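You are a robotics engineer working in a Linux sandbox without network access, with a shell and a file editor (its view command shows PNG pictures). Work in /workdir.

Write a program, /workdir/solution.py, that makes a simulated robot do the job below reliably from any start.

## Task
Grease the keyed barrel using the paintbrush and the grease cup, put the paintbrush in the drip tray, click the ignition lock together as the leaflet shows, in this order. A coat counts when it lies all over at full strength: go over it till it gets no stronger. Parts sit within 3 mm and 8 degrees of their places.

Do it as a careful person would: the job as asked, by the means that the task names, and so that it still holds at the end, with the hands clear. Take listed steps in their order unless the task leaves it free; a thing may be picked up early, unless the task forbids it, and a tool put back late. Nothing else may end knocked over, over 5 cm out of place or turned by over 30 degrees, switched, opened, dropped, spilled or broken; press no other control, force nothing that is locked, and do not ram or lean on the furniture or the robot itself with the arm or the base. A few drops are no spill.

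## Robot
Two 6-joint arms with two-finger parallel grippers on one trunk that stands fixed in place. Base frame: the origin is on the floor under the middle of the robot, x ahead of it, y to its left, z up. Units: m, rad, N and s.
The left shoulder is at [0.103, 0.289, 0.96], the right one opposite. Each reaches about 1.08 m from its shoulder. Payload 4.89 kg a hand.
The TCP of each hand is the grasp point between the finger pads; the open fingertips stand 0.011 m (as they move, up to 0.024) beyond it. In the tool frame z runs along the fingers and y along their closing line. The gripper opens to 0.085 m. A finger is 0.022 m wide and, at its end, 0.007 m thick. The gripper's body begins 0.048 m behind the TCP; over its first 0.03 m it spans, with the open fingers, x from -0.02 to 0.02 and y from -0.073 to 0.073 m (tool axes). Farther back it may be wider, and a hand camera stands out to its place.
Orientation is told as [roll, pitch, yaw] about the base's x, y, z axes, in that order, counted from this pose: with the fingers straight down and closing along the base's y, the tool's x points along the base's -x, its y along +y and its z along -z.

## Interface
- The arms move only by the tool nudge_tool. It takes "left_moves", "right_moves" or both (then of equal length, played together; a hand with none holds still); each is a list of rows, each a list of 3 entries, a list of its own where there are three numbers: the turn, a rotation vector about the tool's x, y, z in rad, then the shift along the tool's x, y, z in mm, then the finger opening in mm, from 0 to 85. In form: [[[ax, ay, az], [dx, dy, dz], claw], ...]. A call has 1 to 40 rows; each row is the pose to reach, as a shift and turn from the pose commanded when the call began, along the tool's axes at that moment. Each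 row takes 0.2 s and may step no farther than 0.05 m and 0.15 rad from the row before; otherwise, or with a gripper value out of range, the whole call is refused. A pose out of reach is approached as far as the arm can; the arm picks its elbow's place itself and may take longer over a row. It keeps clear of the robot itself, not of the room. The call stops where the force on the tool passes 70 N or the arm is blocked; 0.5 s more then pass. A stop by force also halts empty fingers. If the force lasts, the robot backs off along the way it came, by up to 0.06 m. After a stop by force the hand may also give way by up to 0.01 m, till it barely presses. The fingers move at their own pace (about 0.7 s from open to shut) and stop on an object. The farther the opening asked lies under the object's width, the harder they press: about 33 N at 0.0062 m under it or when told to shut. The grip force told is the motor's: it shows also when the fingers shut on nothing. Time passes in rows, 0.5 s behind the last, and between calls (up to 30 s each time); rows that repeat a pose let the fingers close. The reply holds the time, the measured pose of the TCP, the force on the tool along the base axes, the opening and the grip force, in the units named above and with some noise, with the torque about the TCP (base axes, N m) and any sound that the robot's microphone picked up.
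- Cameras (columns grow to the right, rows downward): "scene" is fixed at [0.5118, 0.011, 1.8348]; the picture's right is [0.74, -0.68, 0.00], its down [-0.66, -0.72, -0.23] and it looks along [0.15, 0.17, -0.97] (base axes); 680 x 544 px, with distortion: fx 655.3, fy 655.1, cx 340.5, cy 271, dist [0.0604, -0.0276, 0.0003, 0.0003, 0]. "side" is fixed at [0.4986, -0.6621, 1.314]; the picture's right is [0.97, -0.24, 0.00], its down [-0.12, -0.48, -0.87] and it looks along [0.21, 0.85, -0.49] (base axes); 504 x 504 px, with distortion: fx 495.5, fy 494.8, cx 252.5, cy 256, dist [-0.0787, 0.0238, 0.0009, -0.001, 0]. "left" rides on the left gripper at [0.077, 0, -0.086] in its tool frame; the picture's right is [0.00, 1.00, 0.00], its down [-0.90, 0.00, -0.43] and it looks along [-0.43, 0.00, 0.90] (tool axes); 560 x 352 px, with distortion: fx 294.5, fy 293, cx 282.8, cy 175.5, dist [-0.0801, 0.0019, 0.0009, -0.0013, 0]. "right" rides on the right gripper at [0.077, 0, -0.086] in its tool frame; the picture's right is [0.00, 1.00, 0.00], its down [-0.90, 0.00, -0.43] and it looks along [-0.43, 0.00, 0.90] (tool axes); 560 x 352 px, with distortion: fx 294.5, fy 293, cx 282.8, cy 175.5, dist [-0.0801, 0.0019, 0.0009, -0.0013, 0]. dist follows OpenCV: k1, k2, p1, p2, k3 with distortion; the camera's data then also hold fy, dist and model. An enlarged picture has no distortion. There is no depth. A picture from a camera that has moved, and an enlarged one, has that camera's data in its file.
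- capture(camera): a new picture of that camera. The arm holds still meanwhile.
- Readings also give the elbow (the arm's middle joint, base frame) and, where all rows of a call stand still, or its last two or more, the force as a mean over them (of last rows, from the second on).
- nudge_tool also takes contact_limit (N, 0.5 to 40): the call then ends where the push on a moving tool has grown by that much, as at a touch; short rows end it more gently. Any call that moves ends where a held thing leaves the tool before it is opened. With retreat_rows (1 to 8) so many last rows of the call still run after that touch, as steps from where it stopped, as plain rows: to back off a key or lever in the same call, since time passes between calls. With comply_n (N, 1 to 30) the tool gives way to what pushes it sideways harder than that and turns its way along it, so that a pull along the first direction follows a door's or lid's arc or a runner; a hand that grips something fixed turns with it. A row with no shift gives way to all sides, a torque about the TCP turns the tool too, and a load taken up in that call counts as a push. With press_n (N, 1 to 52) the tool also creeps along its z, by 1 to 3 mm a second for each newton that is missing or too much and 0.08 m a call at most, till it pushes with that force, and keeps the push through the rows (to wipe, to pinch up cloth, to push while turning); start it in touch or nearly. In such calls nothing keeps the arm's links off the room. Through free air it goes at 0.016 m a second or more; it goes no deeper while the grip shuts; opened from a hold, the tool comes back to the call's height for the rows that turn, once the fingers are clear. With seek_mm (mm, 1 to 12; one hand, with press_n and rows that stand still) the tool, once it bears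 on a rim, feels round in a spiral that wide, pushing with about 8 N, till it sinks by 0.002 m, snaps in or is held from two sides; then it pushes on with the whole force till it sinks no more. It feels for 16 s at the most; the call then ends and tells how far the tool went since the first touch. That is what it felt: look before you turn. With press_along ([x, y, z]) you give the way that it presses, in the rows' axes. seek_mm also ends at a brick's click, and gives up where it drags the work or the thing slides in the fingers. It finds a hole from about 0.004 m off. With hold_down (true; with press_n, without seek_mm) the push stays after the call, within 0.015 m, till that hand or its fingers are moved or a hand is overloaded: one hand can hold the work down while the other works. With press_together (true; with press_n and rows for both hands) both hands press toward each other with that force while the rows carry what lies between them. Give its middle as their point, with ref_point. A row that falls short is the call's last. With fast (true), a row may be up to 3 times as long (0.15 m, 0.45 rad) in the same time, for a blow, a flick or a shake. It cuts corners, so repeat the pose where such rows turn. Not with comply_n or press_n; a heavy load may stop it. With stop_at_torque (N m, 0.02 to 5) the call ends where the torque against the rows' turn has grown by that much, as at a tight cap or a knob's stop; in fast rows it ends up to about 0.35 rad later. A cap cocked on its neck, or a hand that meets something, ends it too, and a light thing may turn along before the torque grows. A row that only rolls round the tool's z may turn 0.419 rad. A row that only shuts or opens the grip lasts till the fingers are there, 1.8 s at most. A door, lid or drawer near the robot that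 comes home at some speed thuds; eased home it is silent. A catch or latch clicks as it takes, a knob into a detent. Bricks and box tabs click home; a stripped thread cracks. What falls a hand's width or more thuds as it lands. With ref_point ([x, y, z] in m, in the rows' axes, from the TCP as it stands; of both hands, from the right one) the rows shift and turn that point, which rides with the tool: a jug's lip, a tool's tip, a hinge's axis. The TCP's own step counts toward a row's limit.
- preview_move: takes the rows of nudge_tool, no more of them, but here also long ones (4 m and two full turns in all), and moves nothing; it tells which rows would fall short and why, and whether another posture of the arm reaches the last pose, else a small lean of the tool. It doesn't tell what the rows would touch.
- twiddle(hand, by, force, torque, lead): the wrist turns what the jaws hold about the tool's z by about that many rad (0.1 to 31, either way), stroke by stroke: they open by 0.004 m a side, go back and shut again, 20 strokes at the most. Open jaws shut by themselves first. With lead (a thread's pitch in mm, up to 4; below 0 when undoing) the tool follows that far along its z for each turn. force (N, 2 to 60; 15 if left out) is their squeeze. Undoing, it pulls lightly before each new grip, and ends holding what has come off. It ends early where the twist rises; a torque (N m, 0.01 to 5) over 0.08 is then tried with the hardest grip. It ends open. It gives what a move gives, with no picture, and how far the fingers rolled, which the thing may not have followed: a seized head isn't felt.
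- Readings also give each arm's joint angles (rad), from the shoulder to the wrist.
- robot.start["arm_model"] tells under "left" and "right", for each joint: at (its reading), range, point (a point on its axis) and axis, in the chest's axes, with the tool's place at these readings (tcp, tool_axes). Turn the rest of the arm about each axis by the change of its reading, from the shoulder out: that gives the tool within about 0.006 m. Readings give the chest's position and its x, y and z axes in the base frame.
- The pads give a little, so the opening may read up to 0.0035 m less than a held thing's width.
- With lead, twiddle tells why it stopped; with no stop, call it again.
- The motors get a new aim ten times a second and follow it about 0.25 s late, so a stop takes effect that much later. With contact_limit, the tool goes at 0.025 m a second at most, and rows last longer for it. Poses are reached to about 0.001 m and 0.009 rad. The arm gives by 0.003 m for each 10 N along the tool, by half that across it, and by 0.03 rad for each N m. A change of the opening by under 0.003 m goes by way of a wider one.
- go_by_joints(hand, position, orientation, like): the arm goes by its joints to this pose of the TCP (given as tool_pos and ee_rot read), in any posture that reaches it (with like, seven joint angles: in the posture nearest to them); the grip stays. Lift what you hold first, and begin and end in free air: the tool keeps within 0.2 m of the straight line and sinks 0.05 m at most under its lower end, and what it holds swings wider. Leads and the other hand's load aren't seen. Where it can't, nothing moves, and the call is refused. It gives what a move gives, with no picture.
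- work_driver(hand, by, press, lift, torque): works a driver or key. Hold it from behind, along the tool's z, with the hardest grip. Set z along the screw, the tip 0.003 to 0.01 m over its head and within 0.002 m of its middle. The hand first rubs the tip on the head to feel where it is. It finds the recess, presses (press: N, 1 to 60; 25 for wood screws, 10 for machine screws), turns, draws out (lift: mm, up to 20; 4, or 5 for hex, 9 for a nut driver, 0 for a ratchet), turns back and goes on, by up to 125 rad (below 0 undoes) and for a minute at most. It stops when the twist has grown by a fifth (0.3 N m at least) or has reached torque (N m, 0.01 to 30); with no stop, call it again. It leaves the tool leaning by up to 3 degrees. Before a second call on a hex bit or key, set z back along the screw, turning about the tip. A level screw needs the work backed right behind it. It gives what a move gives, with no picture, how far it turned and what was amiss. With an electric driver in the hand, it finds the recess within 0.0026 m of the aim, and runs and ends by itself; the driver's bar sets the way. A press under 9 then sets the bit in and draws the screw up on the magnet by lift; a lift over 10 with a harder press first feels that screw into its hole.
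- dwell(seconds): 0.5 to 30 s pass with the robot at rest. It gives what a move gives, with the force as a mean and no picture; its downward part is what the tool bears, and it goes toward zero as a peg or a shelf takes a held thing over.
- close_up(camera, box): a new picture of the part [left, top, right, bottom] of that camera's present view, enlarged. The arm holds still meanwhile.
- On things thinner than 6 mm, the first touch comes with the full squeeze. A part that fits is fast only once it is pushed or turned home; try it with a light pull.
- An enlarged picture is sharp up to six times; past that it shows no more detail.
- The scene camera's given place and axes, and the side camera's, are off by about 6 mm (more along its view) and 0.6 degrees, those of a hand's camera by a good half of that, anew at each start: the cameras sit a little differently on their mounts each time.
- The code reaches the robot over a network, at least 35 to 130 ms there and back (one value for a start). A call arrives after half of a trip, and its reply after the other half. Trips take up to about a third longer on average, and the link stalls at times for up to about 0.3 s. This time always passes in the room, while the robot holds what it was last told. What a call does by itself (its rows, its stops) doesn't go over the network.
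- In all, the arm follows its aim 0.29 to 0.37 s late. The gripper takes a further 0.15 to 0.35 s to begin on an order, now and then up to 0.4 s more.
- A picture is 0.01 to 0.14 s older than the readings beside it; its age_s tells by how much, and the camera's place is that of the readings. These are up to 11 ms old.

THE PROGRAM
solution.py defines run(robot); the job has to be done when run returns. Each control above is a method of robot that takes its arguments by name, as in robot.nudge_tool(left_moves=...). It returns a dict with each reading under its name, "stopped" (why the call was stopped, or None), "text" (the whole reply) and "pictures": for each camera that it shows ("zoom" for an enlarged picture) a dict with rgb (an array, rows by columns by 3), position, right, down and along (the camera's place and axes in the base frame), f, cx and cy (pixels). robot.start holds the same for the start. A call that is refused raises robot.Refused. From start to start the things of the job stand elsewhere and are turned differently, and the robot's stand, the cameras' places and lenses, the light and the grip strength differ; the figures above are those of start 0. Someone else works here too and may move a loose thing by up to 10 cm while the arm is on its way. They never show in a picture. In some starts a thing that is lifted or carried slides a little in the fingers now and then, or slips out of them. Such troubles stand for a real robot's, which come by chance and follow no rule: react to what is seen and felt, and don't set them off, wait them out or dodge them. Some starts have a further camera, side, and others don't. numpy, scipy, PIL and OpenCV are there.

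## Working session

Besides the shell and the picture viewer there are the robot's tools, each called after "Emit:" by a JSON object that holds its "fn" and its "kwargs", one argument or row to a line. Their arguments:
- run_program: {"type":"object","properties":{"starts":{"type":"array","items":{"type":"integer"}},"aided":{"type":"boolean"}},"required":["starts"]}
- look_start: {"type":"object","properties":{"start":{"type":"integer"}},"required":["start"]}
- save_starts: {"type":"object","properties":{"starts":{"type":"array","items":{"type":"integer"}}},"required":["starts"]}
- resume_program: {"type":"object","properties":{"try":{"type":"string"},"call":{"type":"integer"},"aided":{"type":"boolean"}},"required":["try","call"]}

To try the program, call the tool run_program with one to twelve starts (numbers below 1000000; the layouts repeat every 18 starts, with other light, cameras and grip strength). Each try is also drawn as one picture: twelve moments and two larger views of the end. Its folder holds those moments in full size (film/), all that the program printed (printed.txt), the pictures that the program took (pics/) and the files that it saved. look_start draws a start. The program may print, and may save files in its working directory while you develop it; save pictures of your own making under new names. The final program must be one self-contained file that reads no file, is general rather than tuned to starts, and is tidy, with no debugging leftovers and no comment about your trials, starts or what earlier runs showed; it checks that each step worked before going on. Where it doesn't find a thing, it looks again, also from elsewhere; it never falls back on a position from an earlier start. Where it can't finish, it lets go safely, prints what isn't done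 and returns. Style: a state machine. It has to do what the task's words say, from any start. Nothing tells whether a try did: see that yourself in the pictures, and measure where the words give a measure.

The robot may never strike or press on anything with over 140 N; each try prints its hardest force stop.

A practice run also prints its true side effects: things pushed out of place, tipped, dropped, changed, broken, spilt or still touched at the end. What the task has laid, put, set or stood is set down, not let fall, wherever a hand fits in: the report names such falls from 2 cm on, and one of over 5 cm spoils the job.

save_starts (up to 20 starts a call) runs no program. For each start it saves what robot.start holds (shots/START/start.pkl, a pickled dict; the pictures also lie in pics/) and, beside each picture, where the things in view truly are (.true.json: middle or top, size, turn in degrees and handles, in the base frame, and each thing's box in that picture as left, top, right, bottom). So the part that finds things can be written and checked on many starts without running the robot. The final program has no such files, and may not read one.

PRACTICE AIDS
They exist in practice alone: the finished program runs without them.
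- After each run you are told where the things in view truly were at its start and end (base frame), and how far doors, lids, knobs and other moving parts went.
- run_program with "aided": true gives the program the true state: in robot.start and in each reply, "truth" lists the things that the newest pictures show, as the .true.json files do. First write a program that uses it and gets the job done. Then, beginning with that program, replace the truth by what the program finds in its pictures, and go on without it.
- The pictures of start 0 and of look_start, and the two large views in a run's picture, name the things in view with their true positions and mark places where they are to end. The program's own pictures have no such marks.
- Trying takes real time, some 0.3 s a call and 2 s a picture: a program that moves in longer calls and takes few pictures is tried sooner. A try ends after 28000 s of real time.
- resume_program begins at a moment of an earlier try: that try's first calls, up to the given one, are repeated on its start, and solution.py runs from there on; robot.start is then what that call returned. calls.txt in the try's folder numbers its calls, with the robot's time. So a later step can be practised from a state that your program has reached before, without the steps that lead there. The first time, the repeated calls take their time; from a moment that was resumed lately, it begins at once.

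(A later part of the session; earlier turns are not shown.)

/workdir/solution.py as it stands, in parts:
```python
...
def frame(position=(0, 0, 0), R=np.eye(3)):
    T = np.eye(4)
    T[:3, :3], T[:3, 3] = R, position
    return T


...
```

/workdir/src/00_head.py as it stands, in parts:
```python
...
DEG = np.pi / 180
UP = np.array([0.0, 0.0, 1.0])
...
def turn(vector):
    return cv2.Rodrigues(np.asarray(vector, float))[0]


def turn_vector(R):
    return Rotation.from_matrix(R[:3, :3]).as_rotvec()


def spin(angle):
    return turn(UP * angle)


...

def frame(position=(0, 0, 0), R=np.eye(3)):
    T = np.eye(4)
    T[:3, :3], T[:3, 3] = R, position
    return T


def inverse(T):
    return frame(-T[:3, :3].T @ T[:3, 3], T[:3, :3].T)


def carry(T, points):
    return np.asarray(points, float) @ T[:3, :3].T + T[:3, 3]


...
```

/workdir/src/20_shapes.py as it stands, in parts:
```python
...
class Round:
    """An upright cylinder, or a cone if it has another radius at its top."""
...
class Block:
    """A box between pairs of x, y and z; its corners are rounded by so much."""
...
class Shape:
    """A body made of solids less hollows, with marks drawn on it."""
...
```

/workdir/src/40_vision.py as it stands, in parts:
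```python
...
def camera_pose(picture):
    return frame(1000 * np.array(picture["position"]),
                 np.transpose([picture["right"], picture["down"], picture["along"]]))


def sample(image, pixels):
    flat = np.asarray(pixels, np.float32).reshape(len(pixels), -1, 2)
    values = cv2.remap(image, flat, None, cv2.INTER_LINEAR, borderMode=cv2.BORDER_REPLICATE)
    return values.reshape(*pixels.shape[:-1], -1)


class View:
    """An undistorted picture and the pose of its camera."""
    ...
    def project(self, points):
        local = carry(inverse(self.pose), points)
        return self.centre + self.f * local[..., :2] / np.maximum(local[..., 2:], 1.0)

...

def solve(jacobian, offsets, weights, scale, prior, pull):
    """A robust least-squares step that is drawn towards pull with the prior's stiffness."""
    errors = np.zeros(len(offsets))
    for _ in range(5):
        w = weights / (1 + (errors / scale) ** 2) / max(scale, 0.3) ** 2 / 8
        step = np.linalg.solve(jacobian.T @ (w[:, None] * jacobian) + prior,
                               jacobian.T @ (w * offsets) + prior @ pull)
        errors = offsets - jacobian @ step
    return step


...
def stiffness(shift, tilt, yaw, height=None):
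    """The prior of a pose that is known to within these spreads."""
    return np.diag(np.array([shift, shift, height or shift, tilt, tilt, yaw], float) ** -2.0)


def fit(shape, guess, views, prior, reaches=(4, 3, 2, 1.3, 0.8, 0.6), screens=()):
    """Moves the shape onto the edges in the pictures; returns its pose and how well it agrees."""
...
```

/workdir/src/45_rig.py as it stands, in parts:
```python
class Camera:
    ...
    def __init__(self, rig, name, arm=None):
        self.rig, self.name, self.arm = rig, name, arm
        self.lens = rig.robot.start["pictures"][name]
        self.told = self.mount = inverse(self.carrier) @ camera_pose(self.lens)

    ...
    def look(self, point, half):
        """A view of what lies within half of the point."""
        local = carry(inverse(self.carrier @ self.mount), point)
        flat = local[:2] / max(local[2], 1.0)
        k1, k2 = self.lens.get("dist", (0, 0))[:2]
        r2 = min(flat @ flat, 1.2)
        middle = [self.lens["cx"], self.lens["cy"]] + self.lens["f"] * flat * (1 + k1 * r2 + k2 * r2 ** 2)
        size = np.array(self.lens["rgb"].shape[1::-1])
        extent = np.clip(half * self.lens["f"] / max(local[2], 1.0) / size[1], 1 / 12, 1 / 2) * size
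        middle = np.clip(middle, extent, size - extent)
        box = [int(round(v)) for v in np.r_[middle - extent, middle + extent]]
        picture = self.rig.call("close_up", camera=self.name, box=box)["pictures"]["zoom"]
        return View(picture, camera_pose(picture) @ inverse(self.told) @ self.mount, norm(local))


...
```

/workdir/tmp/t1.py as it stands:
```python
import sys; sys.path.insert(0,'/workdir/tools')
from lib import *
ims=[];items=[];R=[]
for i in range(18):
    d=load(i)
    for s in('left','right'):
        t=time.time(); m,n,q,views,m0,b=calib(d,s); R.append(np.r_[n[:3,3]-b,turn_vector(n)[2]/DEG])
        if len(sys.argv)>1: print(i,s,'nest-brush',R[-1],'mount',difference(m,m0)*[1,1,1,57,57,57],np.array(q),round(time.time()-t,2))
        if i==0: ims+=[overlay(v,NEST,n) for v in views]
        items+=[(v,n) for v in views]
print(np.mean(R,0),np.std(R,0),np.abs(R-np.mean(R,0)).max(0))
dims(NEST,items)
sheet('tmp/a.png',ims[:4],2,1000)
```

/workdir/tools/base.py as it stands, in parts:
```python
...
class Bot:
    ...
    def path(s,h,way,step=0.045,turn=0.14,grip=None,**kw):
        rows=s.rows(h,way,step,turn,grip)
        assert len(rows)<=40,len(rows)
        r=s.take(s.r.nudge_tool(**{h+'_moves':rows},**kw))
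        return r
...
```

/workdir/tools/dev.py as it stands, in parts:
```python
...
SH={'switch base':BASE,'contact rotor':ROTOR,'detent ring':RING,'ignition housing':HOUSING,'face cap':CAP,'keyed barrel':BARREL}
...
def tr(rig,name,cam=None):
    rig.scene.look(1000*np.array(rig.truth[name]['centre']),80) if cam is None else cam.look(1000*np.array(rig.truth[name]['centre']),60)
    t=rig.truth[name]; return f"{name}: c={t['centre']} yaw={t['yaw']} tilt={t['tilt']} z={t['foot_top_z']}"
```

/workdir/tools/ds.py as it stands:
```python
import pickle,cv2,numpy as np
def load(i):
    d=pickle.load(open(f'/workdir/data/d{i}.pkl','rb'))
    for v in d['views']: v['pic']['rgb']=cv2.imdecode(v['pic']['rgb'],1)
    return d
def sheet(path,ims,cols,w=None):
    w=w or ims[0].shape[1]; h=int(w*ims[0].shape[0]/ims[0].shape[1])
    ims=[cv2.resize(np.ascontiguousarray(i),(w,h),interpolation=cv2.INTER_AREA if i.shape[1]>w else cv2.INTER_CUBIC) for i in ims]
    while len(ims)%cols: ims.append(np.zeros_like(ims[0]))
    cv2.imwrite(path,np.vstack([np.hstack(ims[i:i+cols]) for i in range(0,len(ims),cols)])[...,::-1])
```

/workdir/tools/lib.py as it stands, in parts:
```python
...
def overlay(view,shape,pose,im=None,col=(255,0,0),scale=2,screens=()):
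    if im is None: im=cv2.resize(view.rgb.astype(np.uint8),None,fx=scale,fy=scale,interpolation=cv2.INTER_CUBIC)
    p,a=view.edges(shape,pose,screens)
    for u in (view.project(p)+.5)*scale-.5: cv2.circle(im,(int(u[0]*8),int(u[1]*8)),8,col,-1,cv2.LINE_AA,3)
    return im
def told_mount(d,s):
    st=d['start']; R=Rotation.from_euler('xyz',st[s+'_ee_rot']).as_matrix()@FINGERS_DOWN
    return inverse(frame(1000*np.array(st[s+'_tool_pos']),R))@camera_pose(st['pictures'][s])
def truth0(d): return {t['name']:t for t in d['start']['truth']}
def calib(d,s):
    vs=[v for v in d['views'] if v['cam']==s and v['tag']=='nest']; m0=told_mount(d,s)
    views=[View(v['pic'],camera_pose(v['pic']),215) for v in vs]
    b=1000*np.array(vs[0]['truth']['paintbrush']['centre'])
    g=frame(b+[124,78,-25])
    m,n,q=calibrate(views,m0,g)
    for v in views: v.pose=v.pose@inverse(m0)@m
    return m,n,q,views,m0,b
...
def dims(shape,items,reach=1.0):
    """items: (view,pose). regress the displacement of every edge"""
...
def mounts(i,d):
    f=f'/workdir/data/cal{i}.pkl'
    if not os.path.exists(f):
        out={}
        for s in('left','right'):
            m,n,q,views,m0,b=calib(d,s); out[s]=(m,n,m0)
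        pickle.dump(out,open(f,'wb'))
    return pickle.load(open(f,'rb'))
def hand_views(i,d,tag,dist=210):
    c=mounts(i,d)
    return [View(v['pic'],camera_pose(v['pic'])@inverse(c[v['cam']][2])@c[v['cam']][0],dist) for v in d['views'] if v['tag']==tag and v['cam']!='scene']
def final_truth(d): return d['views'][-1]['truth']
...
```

Emit:
{"fn": "resume_program", "kwargs": {
  "try": "020_start16",
  "call": 147,
  "aided": true
}}

```text
start 16: the program ran to its end; ended at 217 s after 35 calls; force stops 0; side effects: ig housing is still touched; picture: runs/022_start16/film.png
truly, at the start (base frame, m): paintbrush middle [0.641, -0.094, 0.765], turned 90.0 degrees; keyed barrel middle [0.586, -0.191, 0.77], turned 143.0 degrees; grease cup middle [0.762, -0.186, 0.766], turned -69.0 degrees; drip tray top [0.882, -0.112, 0.744], turned -90.0 degrees; switch base middle [0.896, 0.167, 0.752], turned 8.0 degrees; contact rotor middle [0.637, 0.118, 0.749], turned -79.0 degrees; detent ring middle [0.581, 0.008, 0.744], turned -166.0 degrees; ignition housing middle [0.834, 0.09, 0.769], turned 37.0 degrees; face cap middle [0.587, 0.106, 0.745], turned 5.0 degrees
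truly, at the end (base frame, m): paintbrush middle [0.641, -0.094, 0.765], turned 90.0 degrees; keyed barrel middle [0.586, -0.191, 0.77], turned 143.0 degrees; grease cup middle [0.762, -0.186, 0.766], turned -69.0 degrees; drip tray top [0.882, -0.112, 0.744], turned -90.0 degrees; switch base middle [0.759, -0.017, 0.766], turned -87.0 degrees; detent ring middle [0.766, -0.018, 0.782], turned -162.0 degrees; ignition housing middle [0.766, -0.017, 0.794], turned 99.0 degrees; face cap middle [0.587, 0.106, 0.745], turned 5.0 degrees; drip tray middle [0.882, -0.112, 0.747], turned -90.0 degrees; ignition lock leaflet middle [1.061, -0.024, 0.873], turned -81.0 degrees; black lever middle [0.866, 0.301, 0.759], turned -90.0 degrees; red lever middle [0.928, 0.301, 0.759], turned -90.0 degrees; blue lever middle [0.99, 0.301, 0.759], turned -90.0 degrees; white lever middle [0.866, 0.377, 0.759], turned -90.0 degrees; lever key middle [1.036, 0.293, 0.784], turned -90.0 degrees; green lever middle [0.928, 0.377, 0.759], turned -90.0 degrees
start  [766.7 -17.2 837.4] F=[ 0.6 -0.1 -1.4] Mz=0.0 w=23.9 hand=-0.4 c=[0.767, -0.017, 0.811] yaw=95.0 tilt=0 z=[0.79, 0.832] -90.0 [0.75, 0.774]
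z776   [766.6 -18.7 822.3] F=[ 0.4 -0.3 -1. ] Mz=-0.01 w=23.9 hand=-5.1 c=[0.766, -0.018, 0.796] yaw=90.0 tilt=0 z=[0.775, 0.817] -90.0 [0.75, 0.774]
z773   [766.4 -18.7 820. ] F=[ 0.1 -0.8 -0.5] Mz=-0.04 w=23.9 hand=-5.6 c=[0.766, -0.018, 0.794] yaw=89.0 tilt=0 z=[0.773, 0.815] -90.0 [0.75, 0.774]
z772   [766.1 -17.9 819.4] F=[ 0.   0.6 -1.2] Mz=0.01 w=23.9 hand=-5.6 c=[0.766, -0.018, 0.793] yaw=89.0 tilt=0 z=[0.772, 0.814] -90.0 [0.75, 0.774]
z771   [766.4 -17.8 817.8] F=[ 0.3  0.  -0.5] Mz=-0.03 w=23.9 hand=-5.6 c=[0.766, -0.018, 0.792] yaw=89.0 tilt=0 z=[0.77, 0.813] -90.0 [0.75, 0.774]
z770   [765.5 -17.9 817.3] F=[-0.5  0.5 -0.8] Mz=-0.02 w=23.9 hand=-5.2 c=[0.765, -0.018, 0.791] yaw=90.0 tilt=0 z=[0.77, 0.812] -90.0 [0.75, 0.774]
z769   [765.5 -18.  817.1] F=[-0.7 -0.3  1.6] Mz=0.01 w=23.9 hand=-5.3 c=[0.765, -0.018, 0.791] yaw=90.0 tilt=0 z=[0.77, 0.812] -90.0 [0.75, 0.774]
    nudge_tool ['heard: snap']
z768   [765.7 -17.8 816.2] F=[0.2 1.  3.3] Mz=-0.03 w=23.9 hand=-5.3 c=[0.765, -0.018, 0.79] yaw=90.0 tilt=0 z=[0.769, 0.811] -90.0 [0.75, 0.774]
z767   [765.7 -17.5 816.2] F=[-0.2 -0.9  5.6] Mz=0.01 w=23.9 hand=-5.3 c=[0.765, -0.018, 0.79] yaw=90.0 tilt=0 z=[0.769, 0.811] -90.0 [0.75, 0.774]
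up     [766.1 -17.6 816.2] F=[-1.2  0.6  2.6] Mz=-0.01 w=23.9 hand=-5.3 c=[0.766, -0.018, 0.79] yaw=90.0 tilt=0 z=[0.769, 0.811] -90.0 [0.75, 0.774]
yaw-8  [766.  -17.7 816.2] F=[ 0.1 -0.3  2.9] Mz=0.02 w=23.9 hand=-8.3 c=[0.766, -0.018, 0.79] yaw=87.0 tilt=0 z=[0.769, 0.811] -93.0 [0.75, 0.774]
yaw-12 [765.8 -17.6 816.1] F=[-0.3 -2.6  3.1] Mz=0.05 w=23.5 hand=-12.5 c=[0.766, -0.018, 0.79] yaw=87.0 tilt=0 z=[0.769, 0.811] -93.0 [0.75, 0.774]
yaw-20 [765.6 -17.9 816.1] F=[-0.3 -0.6  1.1] Mz=0.28 w=23.5 hand=-19.9 c=[0.766, -0.018, 0.79] yaw=86.0 tilt=0 z=[0.769, 0.811] -94.0 [0.75, 0.774]
    nudge_tool ['heard: pop']
yaw-5  [766.  -17.5 815.9] F=[1.1 0.1 1.3] Mz=0.01 w=23.5 hand=-5.7 c=[0.766, -0.017, 0.79] yaw=99.0 tilt=0 z=[0.769, 0.811] -87.0 [0.75, 0.774]
up2    [765.7 -17.6 816.3] F=[ 0.3  0.8 -1.4] Mz=0.02 w=23.5 hand=-5.7 c=[0.766, -0.017, 0.79] yaw=99.0 tilt=0 z=[0.769, 0.812] -87.0 [0.75, 0.774]
    nudge_tool ['heard: snap']
up6    [765.8 -17.5 819.6] F=[-0.2  2.5 -2.8] Mz=-0.05 w=23.5 hand=-5.8 c=[0.766, -0.017, 0.794] yaw=99.0 tilt=1 z=[0.772, 0.815] -87.0 [0.753, 0.778]
```

```bash
cd /workdir
python - <<'E'
s=open('src/40_vision.py').read()
s=s.replace("def solve(",'''def overhead(views, low, high, height, scale):
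    """One view straight down, between two corners of a level, from views that share their eye."""
    eye = views[0].eye
    xs, ys = np.arange(low[0], high[0], 1 / scale), np.arange(high[1], low[1], -1 / scale)
    ground = np.dstack([*np.meshgrid(xs, ys), np.full((len(ys), len(xs)), height)])
    total, weight = 0.0, 1e-6
    for view in views:
        pixels = view.project(ground)
        inside = np.minimum(pixels, view.size - 1 - pixels).min(axis=2, keepdims=True)
        share = np.clip(inside, 1e-2, 40) ** 2 * view.f ** 4
        total, weight = total + share * sample(view.rgb, pixels), weight + share
    picture = dict(rgb=total / weight, f=scale * (eye[2] - height),
                   cx=scale * (eye[0] - xs[0]), cy=scale * (ys[0] - eye[1]))
    return View(picture, frame(eye, np.diag([1.0, -1.0, -1.0])), eye[2] - height)


def solve(''',1)
open('src/40_vision.py','w').write(s)
E
cat >> tools/lib.py <<'E'
def true_nest(d): return 1000*np.array(final_truth(d)['paintbrush']['centre'])+[124.95,76.9,-25]
def tiles(d): return [View(v['pic'],camera_pose(v['pic']),1100) for v in d['views'] if v['tag']=='tile']
E
cat > tmp/t4.py <<'E'
import sys; sys.path.insert(0,'/workdir/tools')
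from lib import *
ims=[];R=[]
for i in range(18):
    d=load(i); n=true_nest(d); vs=tiles(d)
    print(i,vs[0].eye-n, 'side' in d['start']['pictures'],d['start']['pictures']['scene']['rgb'].shape,d['start']['pictures']['left']['rgb'].shape,d['start']['pictures']['left']['f'],told_mount(d,'left')[:3,3])
    o=overhead(vs,n[:2]+[-260,-300],n[:2]+[240,400],750,1.5); ims.append(o.rgb.astype(np.uint8))
    R+=[1000*np.array(final_truth(d)[k]['centre'])-n for k in SH]
print(np.min(R,0),np.max(R,0))
sheet('tmp/a.png',ims[:10],5,400); sheet('tmp/b.png',ims[10:],4,480)
E
python tmp/t4.py
```

```text
0 [-254.15  -71.9  1094.8 ] True (544, 680, 3) (352, 560, 3) 294.5 [ 76.6   0.  -86.6]
1 [-306.65 -114.3  1074.5 ] True (544, 680, 3) (352, 560, 3) 294.5 [ 77.2  -0.3 -86.4]
2 [-303.05 -228.7  1113.5 ] True (544, 680, 3) (352, 560, 3) 294.5 [ 76.6  -0.2 -86.5]
3 [-321.45  -17.4  1076.  ] True (544, 680, 3) (352, 560, 3) 294.5 [ 77.1   0.  -86.2]
4 [-257.95   -6.9  1028.8 ] True (544, 680, 3) (352, 560, 3) 294.5 [ 77.1   0.  -86.7]
5 [-407.95   23.2  1081.6 ] True (544, 680, 3) (352, 560, 3) 294.5 [ 77.3   0.2 -86.6]
6 [-375.85 -104.6  1184.7 ] True (544, 680, 3) (352, 560, 3) 294.5 [ 76.9   0.3 -86.5]
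7 [-320.95  -85.8  1023.9 ] True (544, 680, 3) (352, 560, 3) 294.5 [ 76.6  -0.4 -86.2]
8 [-307.15   92.8   977.4 ] True (544, 680, 3) (352, 560, 3) 294.5 [ 76.7  -0.4 -86.6]
9 [-258.35 -135.7  1060.  ] True (544, 680, 3) (352, 560, 3) 294.5 [ 76.5   0.4 -86.5]
10 [-362.05  139.4  1006.7 ] True (544, 680, 3) (352, 560, 3) 294.5 [ 77.3   0.  -86.6]
11 [-247.55  -32.7  1099.3 ] True (544, 680, 3) (352, 560, 3) 294.5 [ 76.9  -0.4 -86.3]
12 [-360.25 -140.8  1163.6 ] True (544, 680, 3) (352, 560, 3) 294.5 [ 76.5   0.4 -86.5]
13 [-387.95  103.3   996.2 ] True (544, 680, 3) (352, 560, 3) 294.5 [ 76.8   0.7 -86.6]
14 [-255.65   52.   1094.1 ] True (544, 680, 3) (352, 560, 3) 294.5 [ 76.7   0.1 -86.6]
15 [-288.35  -12.1  1061.8 ] True (544, 680, 3) (352, 560, 3) 294.5 [ 77.3   0.4 -86.5]
16 [-440.45 -121.3  1144.9 ] True (544, 680, 3) (352, 560, 3) 294.5 [ 76.5  -0.2 -86.7]
17 [-295.55 -159.8  1045.6 ] True (544, 680, 3) (352, 560, 3) 294.5 [ 76.5   0.1 -86.4]
[-195.95 -173.9     4.  ] [146.05 341.1   40.  ]
```

View /workdir/tmp/a.png

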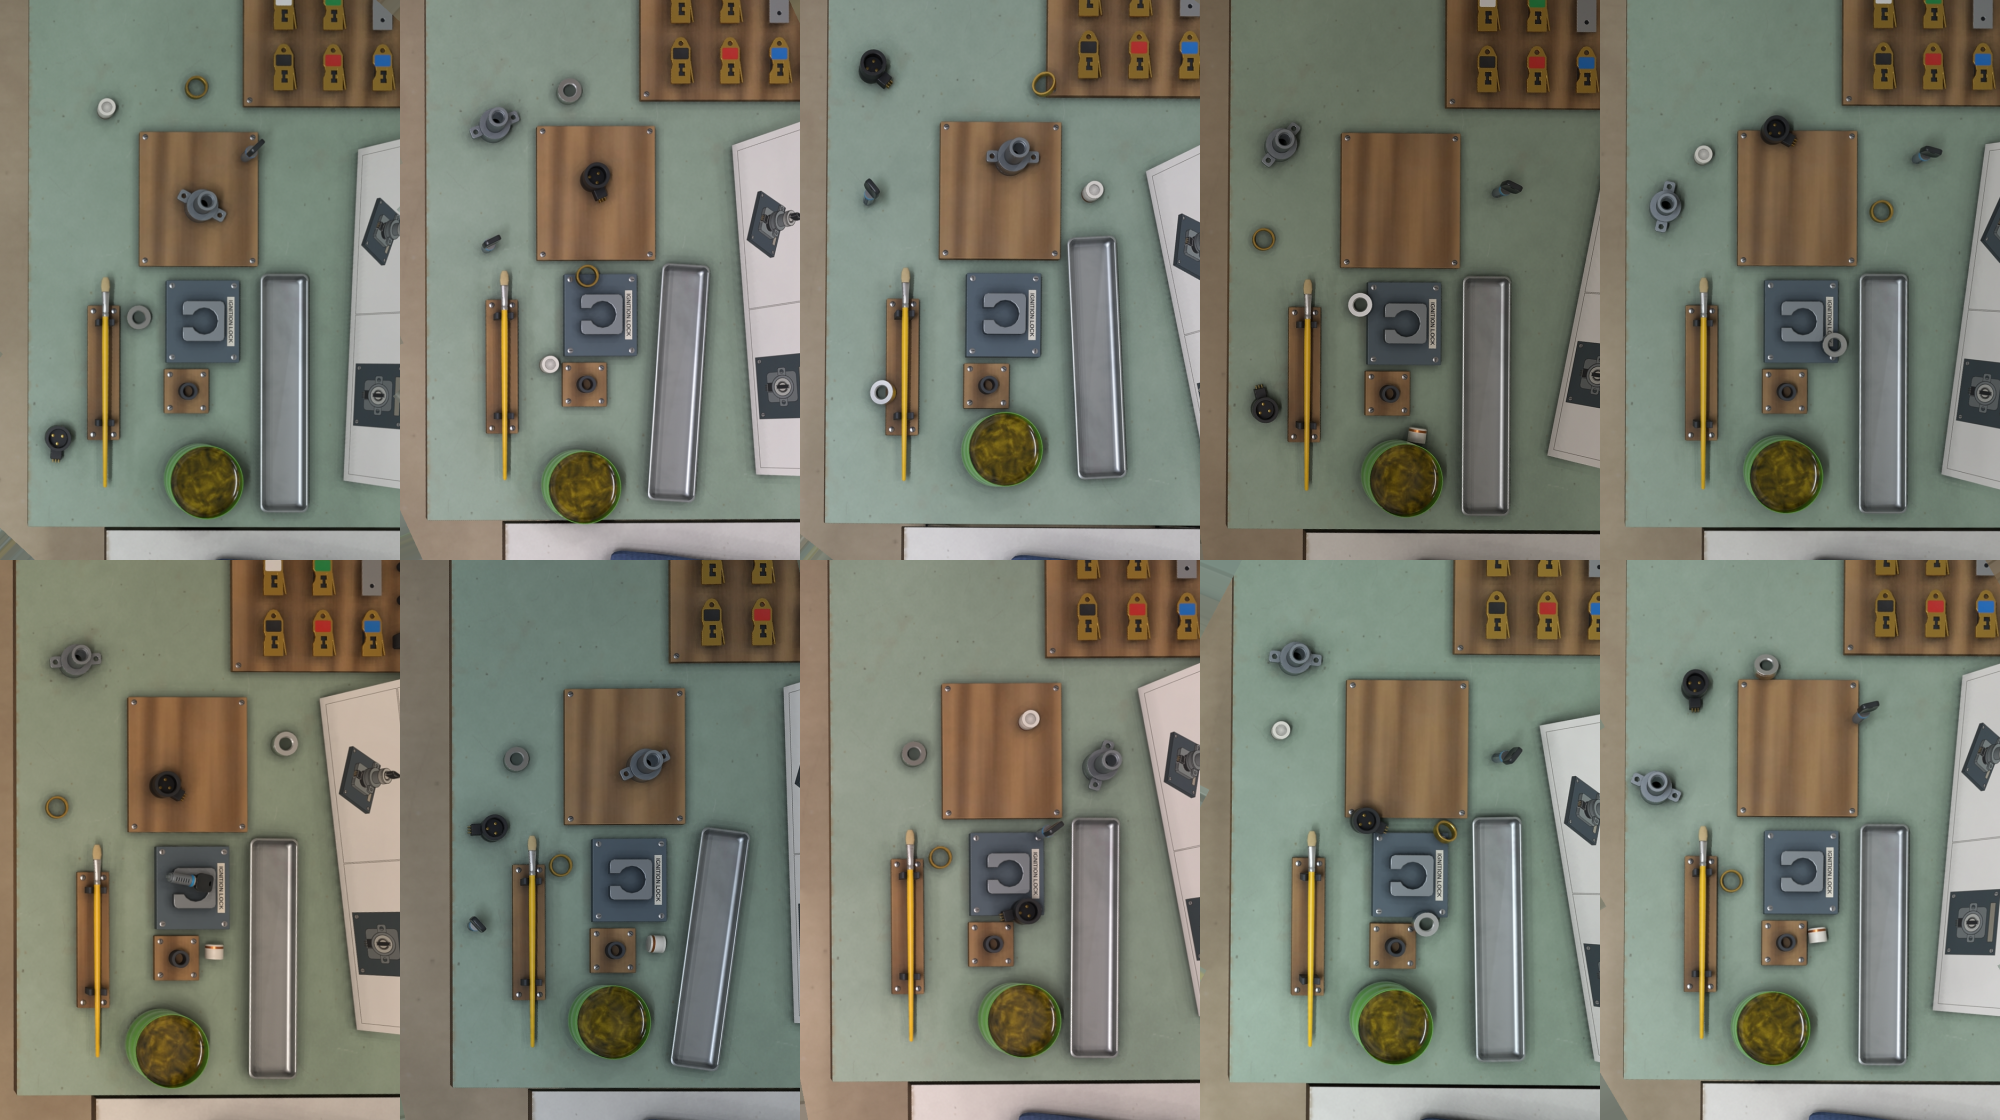

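View /workdir/tmp/b.png

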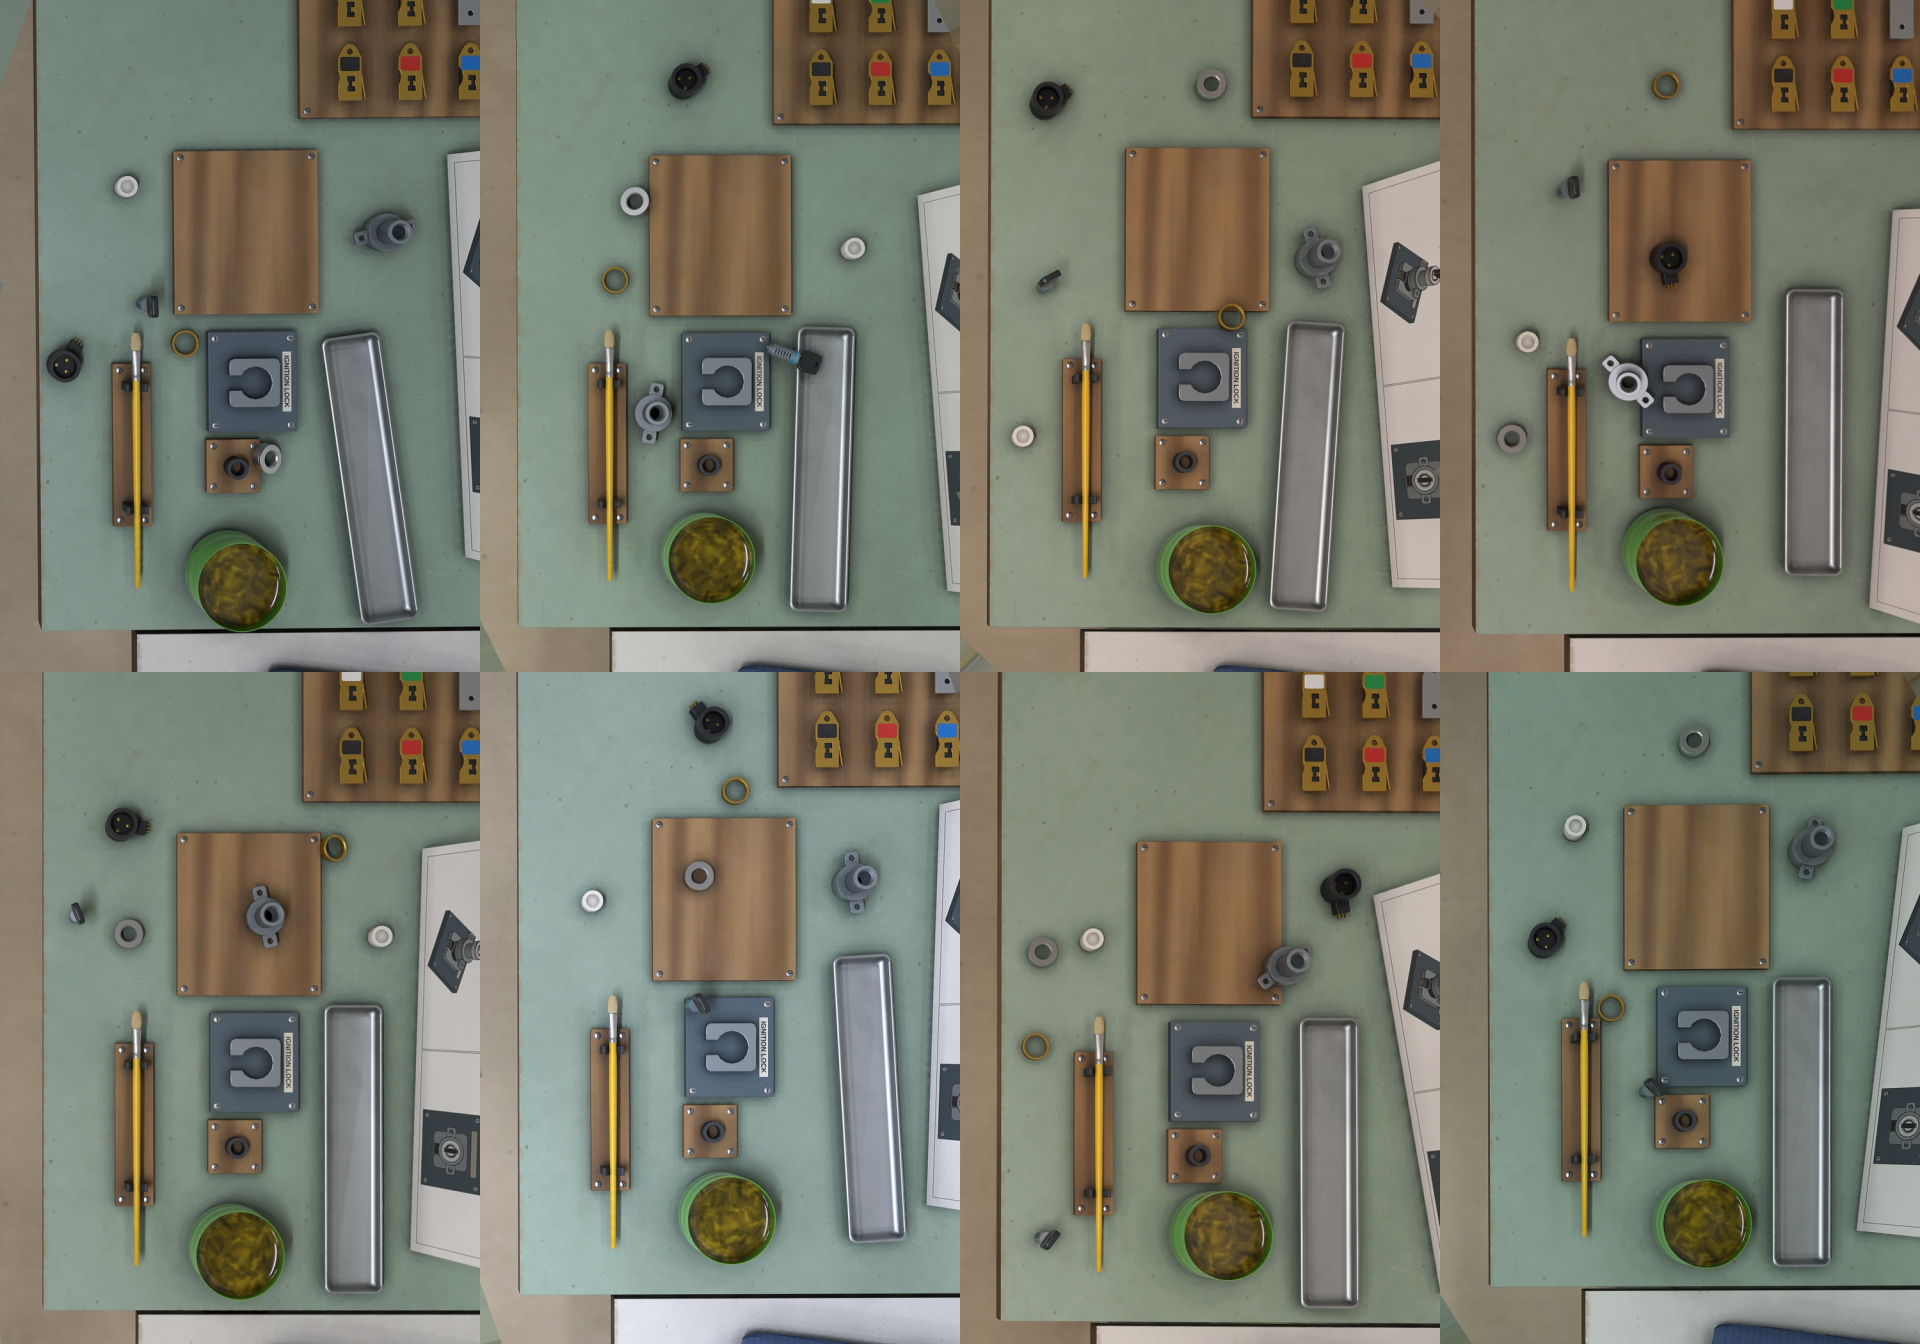

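```bash
cd /workdir; cat > tmp/t5.py <<'E'
import sys; sys.path.insert(0,'/workdir/tools')
from lib import *
for i in range(8):
    d=load(i)
    for s in('left',):
        vs=[v for v in d['views'] if v['cam']==s]
        A=np.vstack([np.c_[np.eye(3),v['tool'][:3,:3]] for v in vs]); e=np.concatenate([camera_pose(v['pic'])[:3,3]-carry(v['tool'],[77,0,-86.4]) for v in vs])
        x=np.linalg.solve(A.T@A+.01*np.eye(6),A.T@e); r=np.array([turn_vector(inverse(v['tool'])@camera_pose(v['pic'])) for v in vs])
        print(i,x,'res',np.std((e-A@x).reshape(-1,3),0),'rot sd mrad',1000*np.std(r,0),'told',told_mount(d,s)[:3,3])
print(repr(vs[0]['pic']['position'].tolist()),vs[0]['pic']['right'].tolist(),d['start']['left_tool_pos'],d['start']['left_ee_rot'])
E
python tmp/t5.py
```

```text
0 [ 0.39 -0.42  0.88 -0.22  0.05  0.65] res [0.13 0.21 0.15] rot sd mrad [1.12 0.94 0.45] told [ 76.6   0.  -86.6]
1 [-0.39  0.1   0.77 -0.14  0.04  0.57] res [0.13 0.13 0.14] rot sd mrad [0.69 0.71 0.73] told [ 77.2  -0.3 -86.4]
2 [ 0.36 -0.12  0.14 -0.16  0.06  0.1 ] res [0.13 0.17 0.14] rot sd mrad [1.05 0.69 0.58] told [ 76.6  -0.2 -86.5]
3 [-0.17  0.23  0.43 -0.07  0.05  0.42] res [0.13 0.15 0.16] rot sd mrad [0.89 0.67 0.78] told [ 77.1   0.  -86.2]
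4 [-0.36  0.17 -0.06 -0.29 -0.03 -0.14] res [0.13 0.15 0.14] rot sd mrad [1.11 0.84 0.7 ] told [ 77.1   0.  -86.7]
5 [-0.42  0.11  0.64 -0.16 -0.04  0.49] res [0.11 0.17 0.13] rot sd mrad [0.99 0.59 0.72] told [ 77.3   0.2 -86.6]
6 [-0.02  0.34  0.08 -0.4   0.13  0.02] res [0.12 0.16 0.17] rot sd mrad [0.76 1.02 0.68] told [ 76.9   0.3 -86.5]
7 [ 0.27 -0.1   0.6  -0.19 -0.    0.53] res [0.19 0.26 0.19] rot sd mrad [0.9  0.91 0.8 ] told [ 76.6  -0.4 -86.2]
[0.7555, 0.1235, 0.9447] [0.9947, 0.103, 0.0002] [0.4521, 0.1439, 1.2176] [0.0, 0.0, 0.0]
```

```bash
cd /workdir; python - <<'E'
s=open('tools/lib.py').read()
s=s.replace("views=[View(v['pic'],camera_pose(v['pic']),215) for v in vs]","views=[View(v['pic'],v['tool']@m0,215) for v in vs]")
s=s.replace("camera_pose(v['pic'])@inverse(c[v['cam']][2])@c[v['cam']][0]","v['tool']@c[v['cam']][0]")
open('tools/lib.py','w').write(s)
s=open('src/45_rig.py').read()
s=s.replace("camera_pose(picture) @ inverse(self.told) @ self.mount","self.carrier @ self.mount").replace("self.told = self.mount =","self.mount =")
open('src/45_rig.py','w').write(s)
E
rm data/cal*.pkl; python tmp/t1.py v | awk 'NR<=37' | cut -c1-60 | tail -13
```

```text
12 left nest-brush [124.91  76.97 -25.83  -0.05] mount [ 7.6
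12 right nest-brush [125.08  76.93 -25.33   0.02] mount [ 2.
13 left nest-brush [124.7   76.83 -25.56   0.27] mount [-2.2
13 right nest-brush [125.06  76.91 -25.48   0.13] mount [ 0.
14 left nest-brush [124.74  76.75 -25.8    0.03] mount [ 2.2
14 right nest-brush [124.79  77.11 -25.02  -0.67] mount [-1.
15 left nest-brush [124.88  76.95 -25.17  -0.24] mount [-1.0
15 right nest-brush [124.78  76.98 -25.45  -0.09] mount [ 3.
16 left nest-brush [124.97  76.82 -26.06   0.22] mount [-2.6
16 right nest-brush [124.87  77.05 -26.25  -0.  ] mount [-0.
17 left nest-brush [124.67  77.17 -24.74   0.05] mount [-0.3
17 right nest-brush [124.48  76.9  -25.18  -0.04] mount [ 7.
[124.88  76.9  -25.43   0.04] [0.12 0.14 0.48 0.21] [0.4  0.
```

```bash
cd /workdir; cat > src/30_models.py <<'E'
def screws(x, y, z, middle=(0, 0)):
    return [Round(3.6, z, z, at=(middle[0] + a * x, middle[1] + b * y)) for a in (1, -1) for b in (1, -1)]


# The fixtures, in the frame of the nest: its origin lies on the bench under the pocket.
SOCKET = (-19.0, -85.0)
NEST = Shape([Block((-46.4, 46.5), (-52.5, 52.5), (0.6, 9.7), 2), Block((-27.2, 25.5), (-25.4, 25.4), (9.7, 18), 5)],
             [Round(16.9, 9.7, 18), Block((-27.2, 0), (-8, 8), (9.7, 18))],
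             [Block((31, 40.3), (-31.5, 31.5), (10.3, 10.3))] + screws(39.5, 46, 10.4), pitch=2.0)
STATION = Shape([*NEST.solids,
                 Block((-80, 68), (68, 237), (0, 8), 2),
                 Block((-47, 9), (-113, -57), (0, 8), 2), Round(10.5, 8, 20, at=SOCKET),
                 Block((-145, -105), (-150, 18), (0, 8), 2),
                 Block((-137, -113), (-8.5, -0.5), (8, 28), 2), Block((-137, -113), (-136.5, -128.5), (8, 28), 2),
                 Block((50, 300), (268, 430), (0, 8), 2)],
                [*NEST.hollows, Round(7, 8, 20, at=SOCKET)],
                [*NEST.marks, *screws(67.5, 78, 8.3, (-6, 152.5)), *screws(21.5, 21.5, 8.3, SOCKET),
                 *screws(13.5, 77.5, 8.3, (-125, -66))], pitch=2.5)

# The loose things, each standing on the origin, turned as it is to end.
BASE = Shape([Round(16.2, 0.5, 24), Block((-27.3, -14), (-6.8, 6.8), (1.5, 11.8), 1.5)],
             [Round(11.5, 14, 23), Round(11.5, 23, 24, top=12.5)])
ROTOR = Shape([Round(10, 0, 1.5, top=11), Round(11, 1.5, 18)], [Round(6.5, 14, 17), Round(6.5, 17, 18, top=7.5)],
              [Round(11, 5, 5)])
RING = Shape([Round(14, 0, 8)], [Round(11.5, 0, 7.2), Round(11.5, 7.2, 8, top=12.3)])
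HOUSING = Shape([Round(19.6, 0, 17.5), Round(12.2, 17.5, 42), Block((-7, 7), (-32, 32), (11, 13.5), 3)],
                [Round(16.8, 0, 13), Round(7.2, 13, 41), Round(7.2, 41, 42, top=8.2),
                 Round(3.2, 11, 13.5, at=(0, 26)), Round(3.2, 11, 13.5, at=(0, -26))])
CAP = Shape([Round(15.1, 0, 11)], [Round(12.6, 0, 8), Round(8.1, 8, 9.8), Round(8.1, 9.8, 11, top=9.3)])
BARREL = Shape([Round(6.5, 2.3, 29.2), Round(7.55, 29.2, 33.2), Block((-11.2, 11.2), (-3.1, 3.1), (37, 58.5), 4)],
               marks=[Round(7.55, 32, 32)])
CUP = Shape([Round(42, 0, 52, top=44.5)], [Round(42, 38, 52, top=43)], pitch=2.5)
TRAY = Shape([Block((-29, 29), (-149, 149), (0, 14), 9)], [Block((-26, 26), (-146, 146), (4, 14), 9)], pitch=3.0)
BRUSH = Shape([Round(4.5, 0, 18), Round(4, 18, 48), Round(4, 48, 261, top=2.2)], pitch=2.0)


E
cat > tmp/t6.py <<'E'
import sys; sys.path.insert(0,'/workdir/tools')
from lib import *
items=[];ims=[];C=[];T=[];B=[]
for i in range(0,18):
    d=load(i); n=mounts(i,d)['left'][1]; tr=final_truth(d); t0=truth0(d)
    vs=hand_views(i,d,'nest')+hand_views(i,d,'brush',300)+hand_views(i,d,'tray',330)+hand_views(i,d,'cup',330)
    n=frame(true_nest(d))
    items+=[(v,n) for v in vs]
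    g=frame(1000*np.array(tr['grease cup']['centre'])-UP*26); cv=hand_views(i,d,'cup',330)+hand_views(i,d,'brush',300)
    c,q=fit(CUP,g,cv,stiffness(2,.001,.001,.1)); C+=[(v,c) for v in cv]
    t=tr['drip tray']; g=frame(np.r_[1000*np.array(t.get('centre') or t['top'])[:2],740],spin((t['yaw']+90)*DEG)); tv=hand_views(i,d,'tray',330)+hand_views(i,d,'nest')
    tt,q=fit(TRAY,g,tv,stiffness(1,.001,.01,.1)); T+=[(v,tt) for v in tv]
    b=frame(1000*np.array(tr['paintbrush']['centre'])+[0,130.5,0],turn([np.pi/2,0,0])); bv=hand_views(i,d,'brush',300); B+=[(v,b) for v in bv]
    if i==0:
        for v in vs[6:9]+vs[4:5]:
            im=overlay(v,STATION,n); overlay(v,CUP,c,im,(0,0,255)); overlay(v,TRAY,tt,im,(0,0,255)); overlay(v,BRUSH,b,im,(0,0,255)); ims.append(im)
sheet('tmp/a.png',ims,2,1000)
if len(sys.argv)>1:
    dims(STATION,items,2); print('cup'); dims(CUP,C,2); print('tray'); dims(TRAY,T,2); print('brush'); dims(BRUSH,B,2)
E
python tmp/t6.py 1 | grep -v -E "^(S0 [xy]|S1 [xy]=-?2|H[01] [xy]|M[0-4] )" | cut -c1-90
```

```text
S2 x=-80.0 y=68.0                    n=    98 w=0.41 dx dy=[0.27 1.01] inl=0.38
S2 x=-80.0 z=0.0                     n=   671 w=0.27 dx dz=[0.51 0.13] inl=0.28
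S2 y=68.0 z=0.0                      n=  5038 w=0.17 dy dz=[-0.49  1.72] inl=0.24
S2 x=-80.0 z=8.0                     n=   754 w=0.24 dx dz=[-0.35  0.59] inl=0.30
S2 y=68.0 z=8.0                      n=  5496 w=0.40 dy dz=[-0.55  2.21] inl=0.11
S2 x=68.0 y=68.0                     n=   167 w=0.32 dx dy=[-0.06  1.21] inl=0.16
S2 x=68.0 z=8.0                      n=  1479 w=0.30 dx dz=[0.4  0.59] inl=0.26
S3 x=-47.0 y=-113.0                  n=    50 w=0.15 dx dy=[-0.98 -0.16] inl=0.44
S3 x=-47.0 z=0.0                     n=  1191 w=0.53 dx dz=[-0.86  0.42] inl=0.30
S3 y=-113.0 z=0.0                    n=   383 w=0.09 dy dz=[ 0.49 -0.04] inl=0.14
S3 x=-47.0 z=8.0                     n=  1563 w=0.44 dx dz=[-1.43  0.59] inl=0.36
S3 y=-113.0 z=8.0                    n=  1349 w=0.19 dy dz=[0.52 0.47] inl=0.20
S3 x=-47.0 y=-57.0                   n=   179 w=0.31 dx dy=[ 0.18 -0.32] inl=0.31
S3 y=-57.0 z=0.0                     n=   313 w=0.35 dy dz=[-0.84  0.01] inl=0.29
S3 y=-57.0 z=8.0                     n=  2554 w=0.24 dy dz=[ 0.   -1.24] inl=0.22
S3 x=9.0 y=-113.0                    n=    36 w=0.16 dx dy=[-0.01  0.33] inl=0.09
S3 x=9.0 z=8.0                       n=  2329 w=0.48 dx dz=[-0.12 -1.3 ] inl=0.23
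S3 x=9.0 y=-57.0                     n=   123 w=0.28 dx dy=[ 0.11 -0.3 ] inl=0.18
S4 r10.5 z8 at(-19.0, -85.0)         n=  1340 w=0.42 dr dz=[-0.22  0.55] inl=0.19
S4 r10.5 z20 at(-19.0, -85.0)        n=  2196 w=0.47 dr dz=[-0.41  0.31] inl=0.19
S4 flank r10.5                       n=   699 w=0.34 dr=[-0.02] inl=0.19
S5 x=-145.0 y=-150.0                 n=    31 w=0.70 dx dy=[-0.09 -0.05] inl=0.75
S5 x=-145.0 z=0.0                    n=  1188 w=0.63 dx dz=[ 0.62 -1.64] inl=0.54
S5 x=-145.0 z=8.0                    n=  1188 w=0.65 dx dz=[ 0.31 -2.02] inl=0.50
S5 y=-150.0 z=8.0                    n=   252 w=0.37 dy dz=[-0.39  0.03] inl=0.67
S5 x=-145.0 y=18.0                   n=    36 w=0.60 dx dy=[-0.16 -0.07] inl=0.06
S5 y=18.0 z=8.0                      n=   268 w=0.24 dy dz=[-0.36 -0.2 ] inl=0.21
S5 x=-105.0 z=0.0                    n=   887 w=0.54 dx dz=[1.24 0.07] inl=0.42
S5 x=-105.0 z=8.0                    n=  1549 w=0.44 dx dz=[-0.52  0.63] inl=0.33
S5 x=-105.0 y=18.0                   n=    44 w=0.59 dx dy=[-0.47  0.09] inl=0.43
S6 x=-137.0 y=-8.5                   n=   108 w=0.47 dx dy=[-0.59  0.41] inl=0.16
S6 x=-137.0 z=8.0                    n=    72 w=0.49 dx dz=[0.85 0.24] inl=0.57
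S6 y=-8.5 z=8.0                      n=   144 w=0.12 dy dz=[-0.37 -0.14] inl=0.33
S6 x=-137.0 z=28.0                   n=    72 w=0.21 dx dz=[0.89 0.35] inl=0.33
S6 y=-8.5 z=28.0                     n=   144 w=0.20 dy dz=[-0.21 -0.1 ] inl=0.28
S6 x=-137.0 y=-0.5                   n=   108 w=0.65 dx dy=[-0.38  1.12] inl=0.57
S6 y=-0.5 z=28.0                     n=   144 w=0.20 dy dz=[0.28 0.1 ] inl=0.26
S6 x=-113.0 y=-8.5                   n=   108 w=0.45 dx dy=[0.06 0.38] inl=0.41
S6 x=-113.0 z=28.0                   n=    72 w=0.53 dx dz=[-0.35 -0.2 ] inl=0.28
S7 x=-137.0 y=-136.5                 n=   108 w=0.15 dx dy=[-0.03 -0.03] inl=0.38
S7 x=-137.0 z=8.0                    n=    72 w=0.49 dx dz=[0.85 0.24] inl=0.57
S7 x=-137.0 z=28.0                   n=    72 w=0.21 dx dz=[0.89 0.35] inl=0.33
S7 y=-136.5 z=28.0                   n=   144 w=0.12 dy dz=[-0.03  0.04] inl=0.37
S7 x=-137.0 y=-128.5                 n=   108 w=0.05 dx dy=[-0.07 -0.05] inl=0.24
S7 y=-128.5 z=8.0                    n=   110 w=0.05 dy dz=[-0.06 -0.01] inl=0.21
S7 y=-128.5 z=28.0                   n=   144 w=0.07 dy dz=[-0.19 -0.02] inl=0.23
S7 x=-113.0 y=-136.5                 n=    39 w=0.08 dx dy=[-0.01 -0.09] inl=0.46
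S7 x=-113.0 z=28.0                   n=    72 w=0.53 dx dz=[-0.35 -0.2 ] inl=0.28
S7 x=-113.0 y=-128.5                 n=    97 w=0.04 dx dy=[-0.02 -0.16] inl=0.42
H0 r16.9 z9.7 at(0.0, 0.0)           n=  2500 w=0.45 dr dz=[ 0.18 -0.36] inl=0.37
H0 r16.9 z18 at(0.0, 0.0)            n=  4316 w=0.75 dr dz=[-0.1  -0.35] inl=0.58
H2 r7.0 z8 at(-19.0, -85.0)          n=   362 w=0.48 dr dz=[ 0.21 -0.78] inl=0.20
H2 r7.0 z20 at(-19.0, -85.0)         n=  1317 w=0.55 dr dz=[0.18 0.42] inl=0.20
M6 r3.6 z8.3 at(61.5, 74.5)          n=   710 w=0.41 dr dz=[0.34 0.03] inl=0.29
M8 r3.6 z8.3 at(-73.5, 74.5)         n=   389 w=0.40 dr dz=[ 0.31 -0.48] inl=0.28
M9 r3.6 z8.3 at(2.5, -63.5)          n=  1016 w=0.46 dr dz=[0.45 0.22] inl=0.25
M10 r3.6 z8.3 at(2.5, -106.5)        n=   633 w=0.32 dr dz=[0.35 0.1 ] inl=0.21
M11 r3.6 z8.3 at(-40.5, -63.5)       n=   768 w=0.43 dr dz=[ 0.02 -0.33] inl=0.23
M12 r3.6 z8.3 at(-40.5, -106.5)      n=   412 w=0.26 dr dz=[-0.36  0.04] inl=0.20
M13 r3.6 z8.3 at(-111.5, 11.5)       n=   166 w=0.35 dr dz=[-0.9   0.52] inl=0.27
M14 r3.6 z8.3 at(-111.5, -143.5)     n=   144 w=0.49 dr dz=[-0.33 -0.44] inl=0.30
M15 r3.6 z8.3 at(-138.5, 11.5)       n=   144 w=0.38 dr dz=[-0.84  0.34] inl=0.17
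M16 r3.6 z8.3 at(-138.5, -143.5)     n=   144 w=0.57 dr dz=[-0.54 -0.21] inl=0.47
cup
S0 r42.0 z0 at(0.0, 0.0)             n=  1529 w=0.43 dr dz=[0.41 1.11] inl=0.27
S0 r44.5 z52 at(0.0, 0.0)            n=  3263 w=0.63 dr dz=[-0.25 -0.02] inl=0.38
S0 flank r42                         n=   662 w=0.44 dr=[0.04] inl=0.22
H0 r42.0 z38 at(0.0, 0.0)            n=  1903 w=0.42 dr dz=[ 0.12 -0.74] inl=0.23
H0 r43.0 z52 at(0.0, 0.0)            n=  3218 w=0.63 dr dz=[0.39 0.7 ] inl=0.33
tray
brush
S0 r4.5 z0 at(0.0, 0.0)              n=   144 w=0.32 dr dz=[-1.25 -0.07] inl=0.39
S0 r4.5 z18 at(0.0, 0.0)             n=   180 w=0.36 dr dz=[-0.36 -0.35] inl=0.32
S0 flank r4.5                        n=   324 w=0.40 dr=[-0.29] inl=0.34
S1 r4.0 z18 at(0.0, 0.0)             n=   126 w=0.41 dr dz=[-0.27 -0.55] inl=0.32
S1 flank r4                          n=   540 w=0.46 dr=[-0.08] inl=0.29
S2 r2.2 z261 at(0.0, 0.0)            n=   100 w=0.55 dr dz=[-0.86  0.2 ] inl=0.49
S2 flank r4                          n=  3852 w=0.72 dr=[0.34] inl=0.42
```

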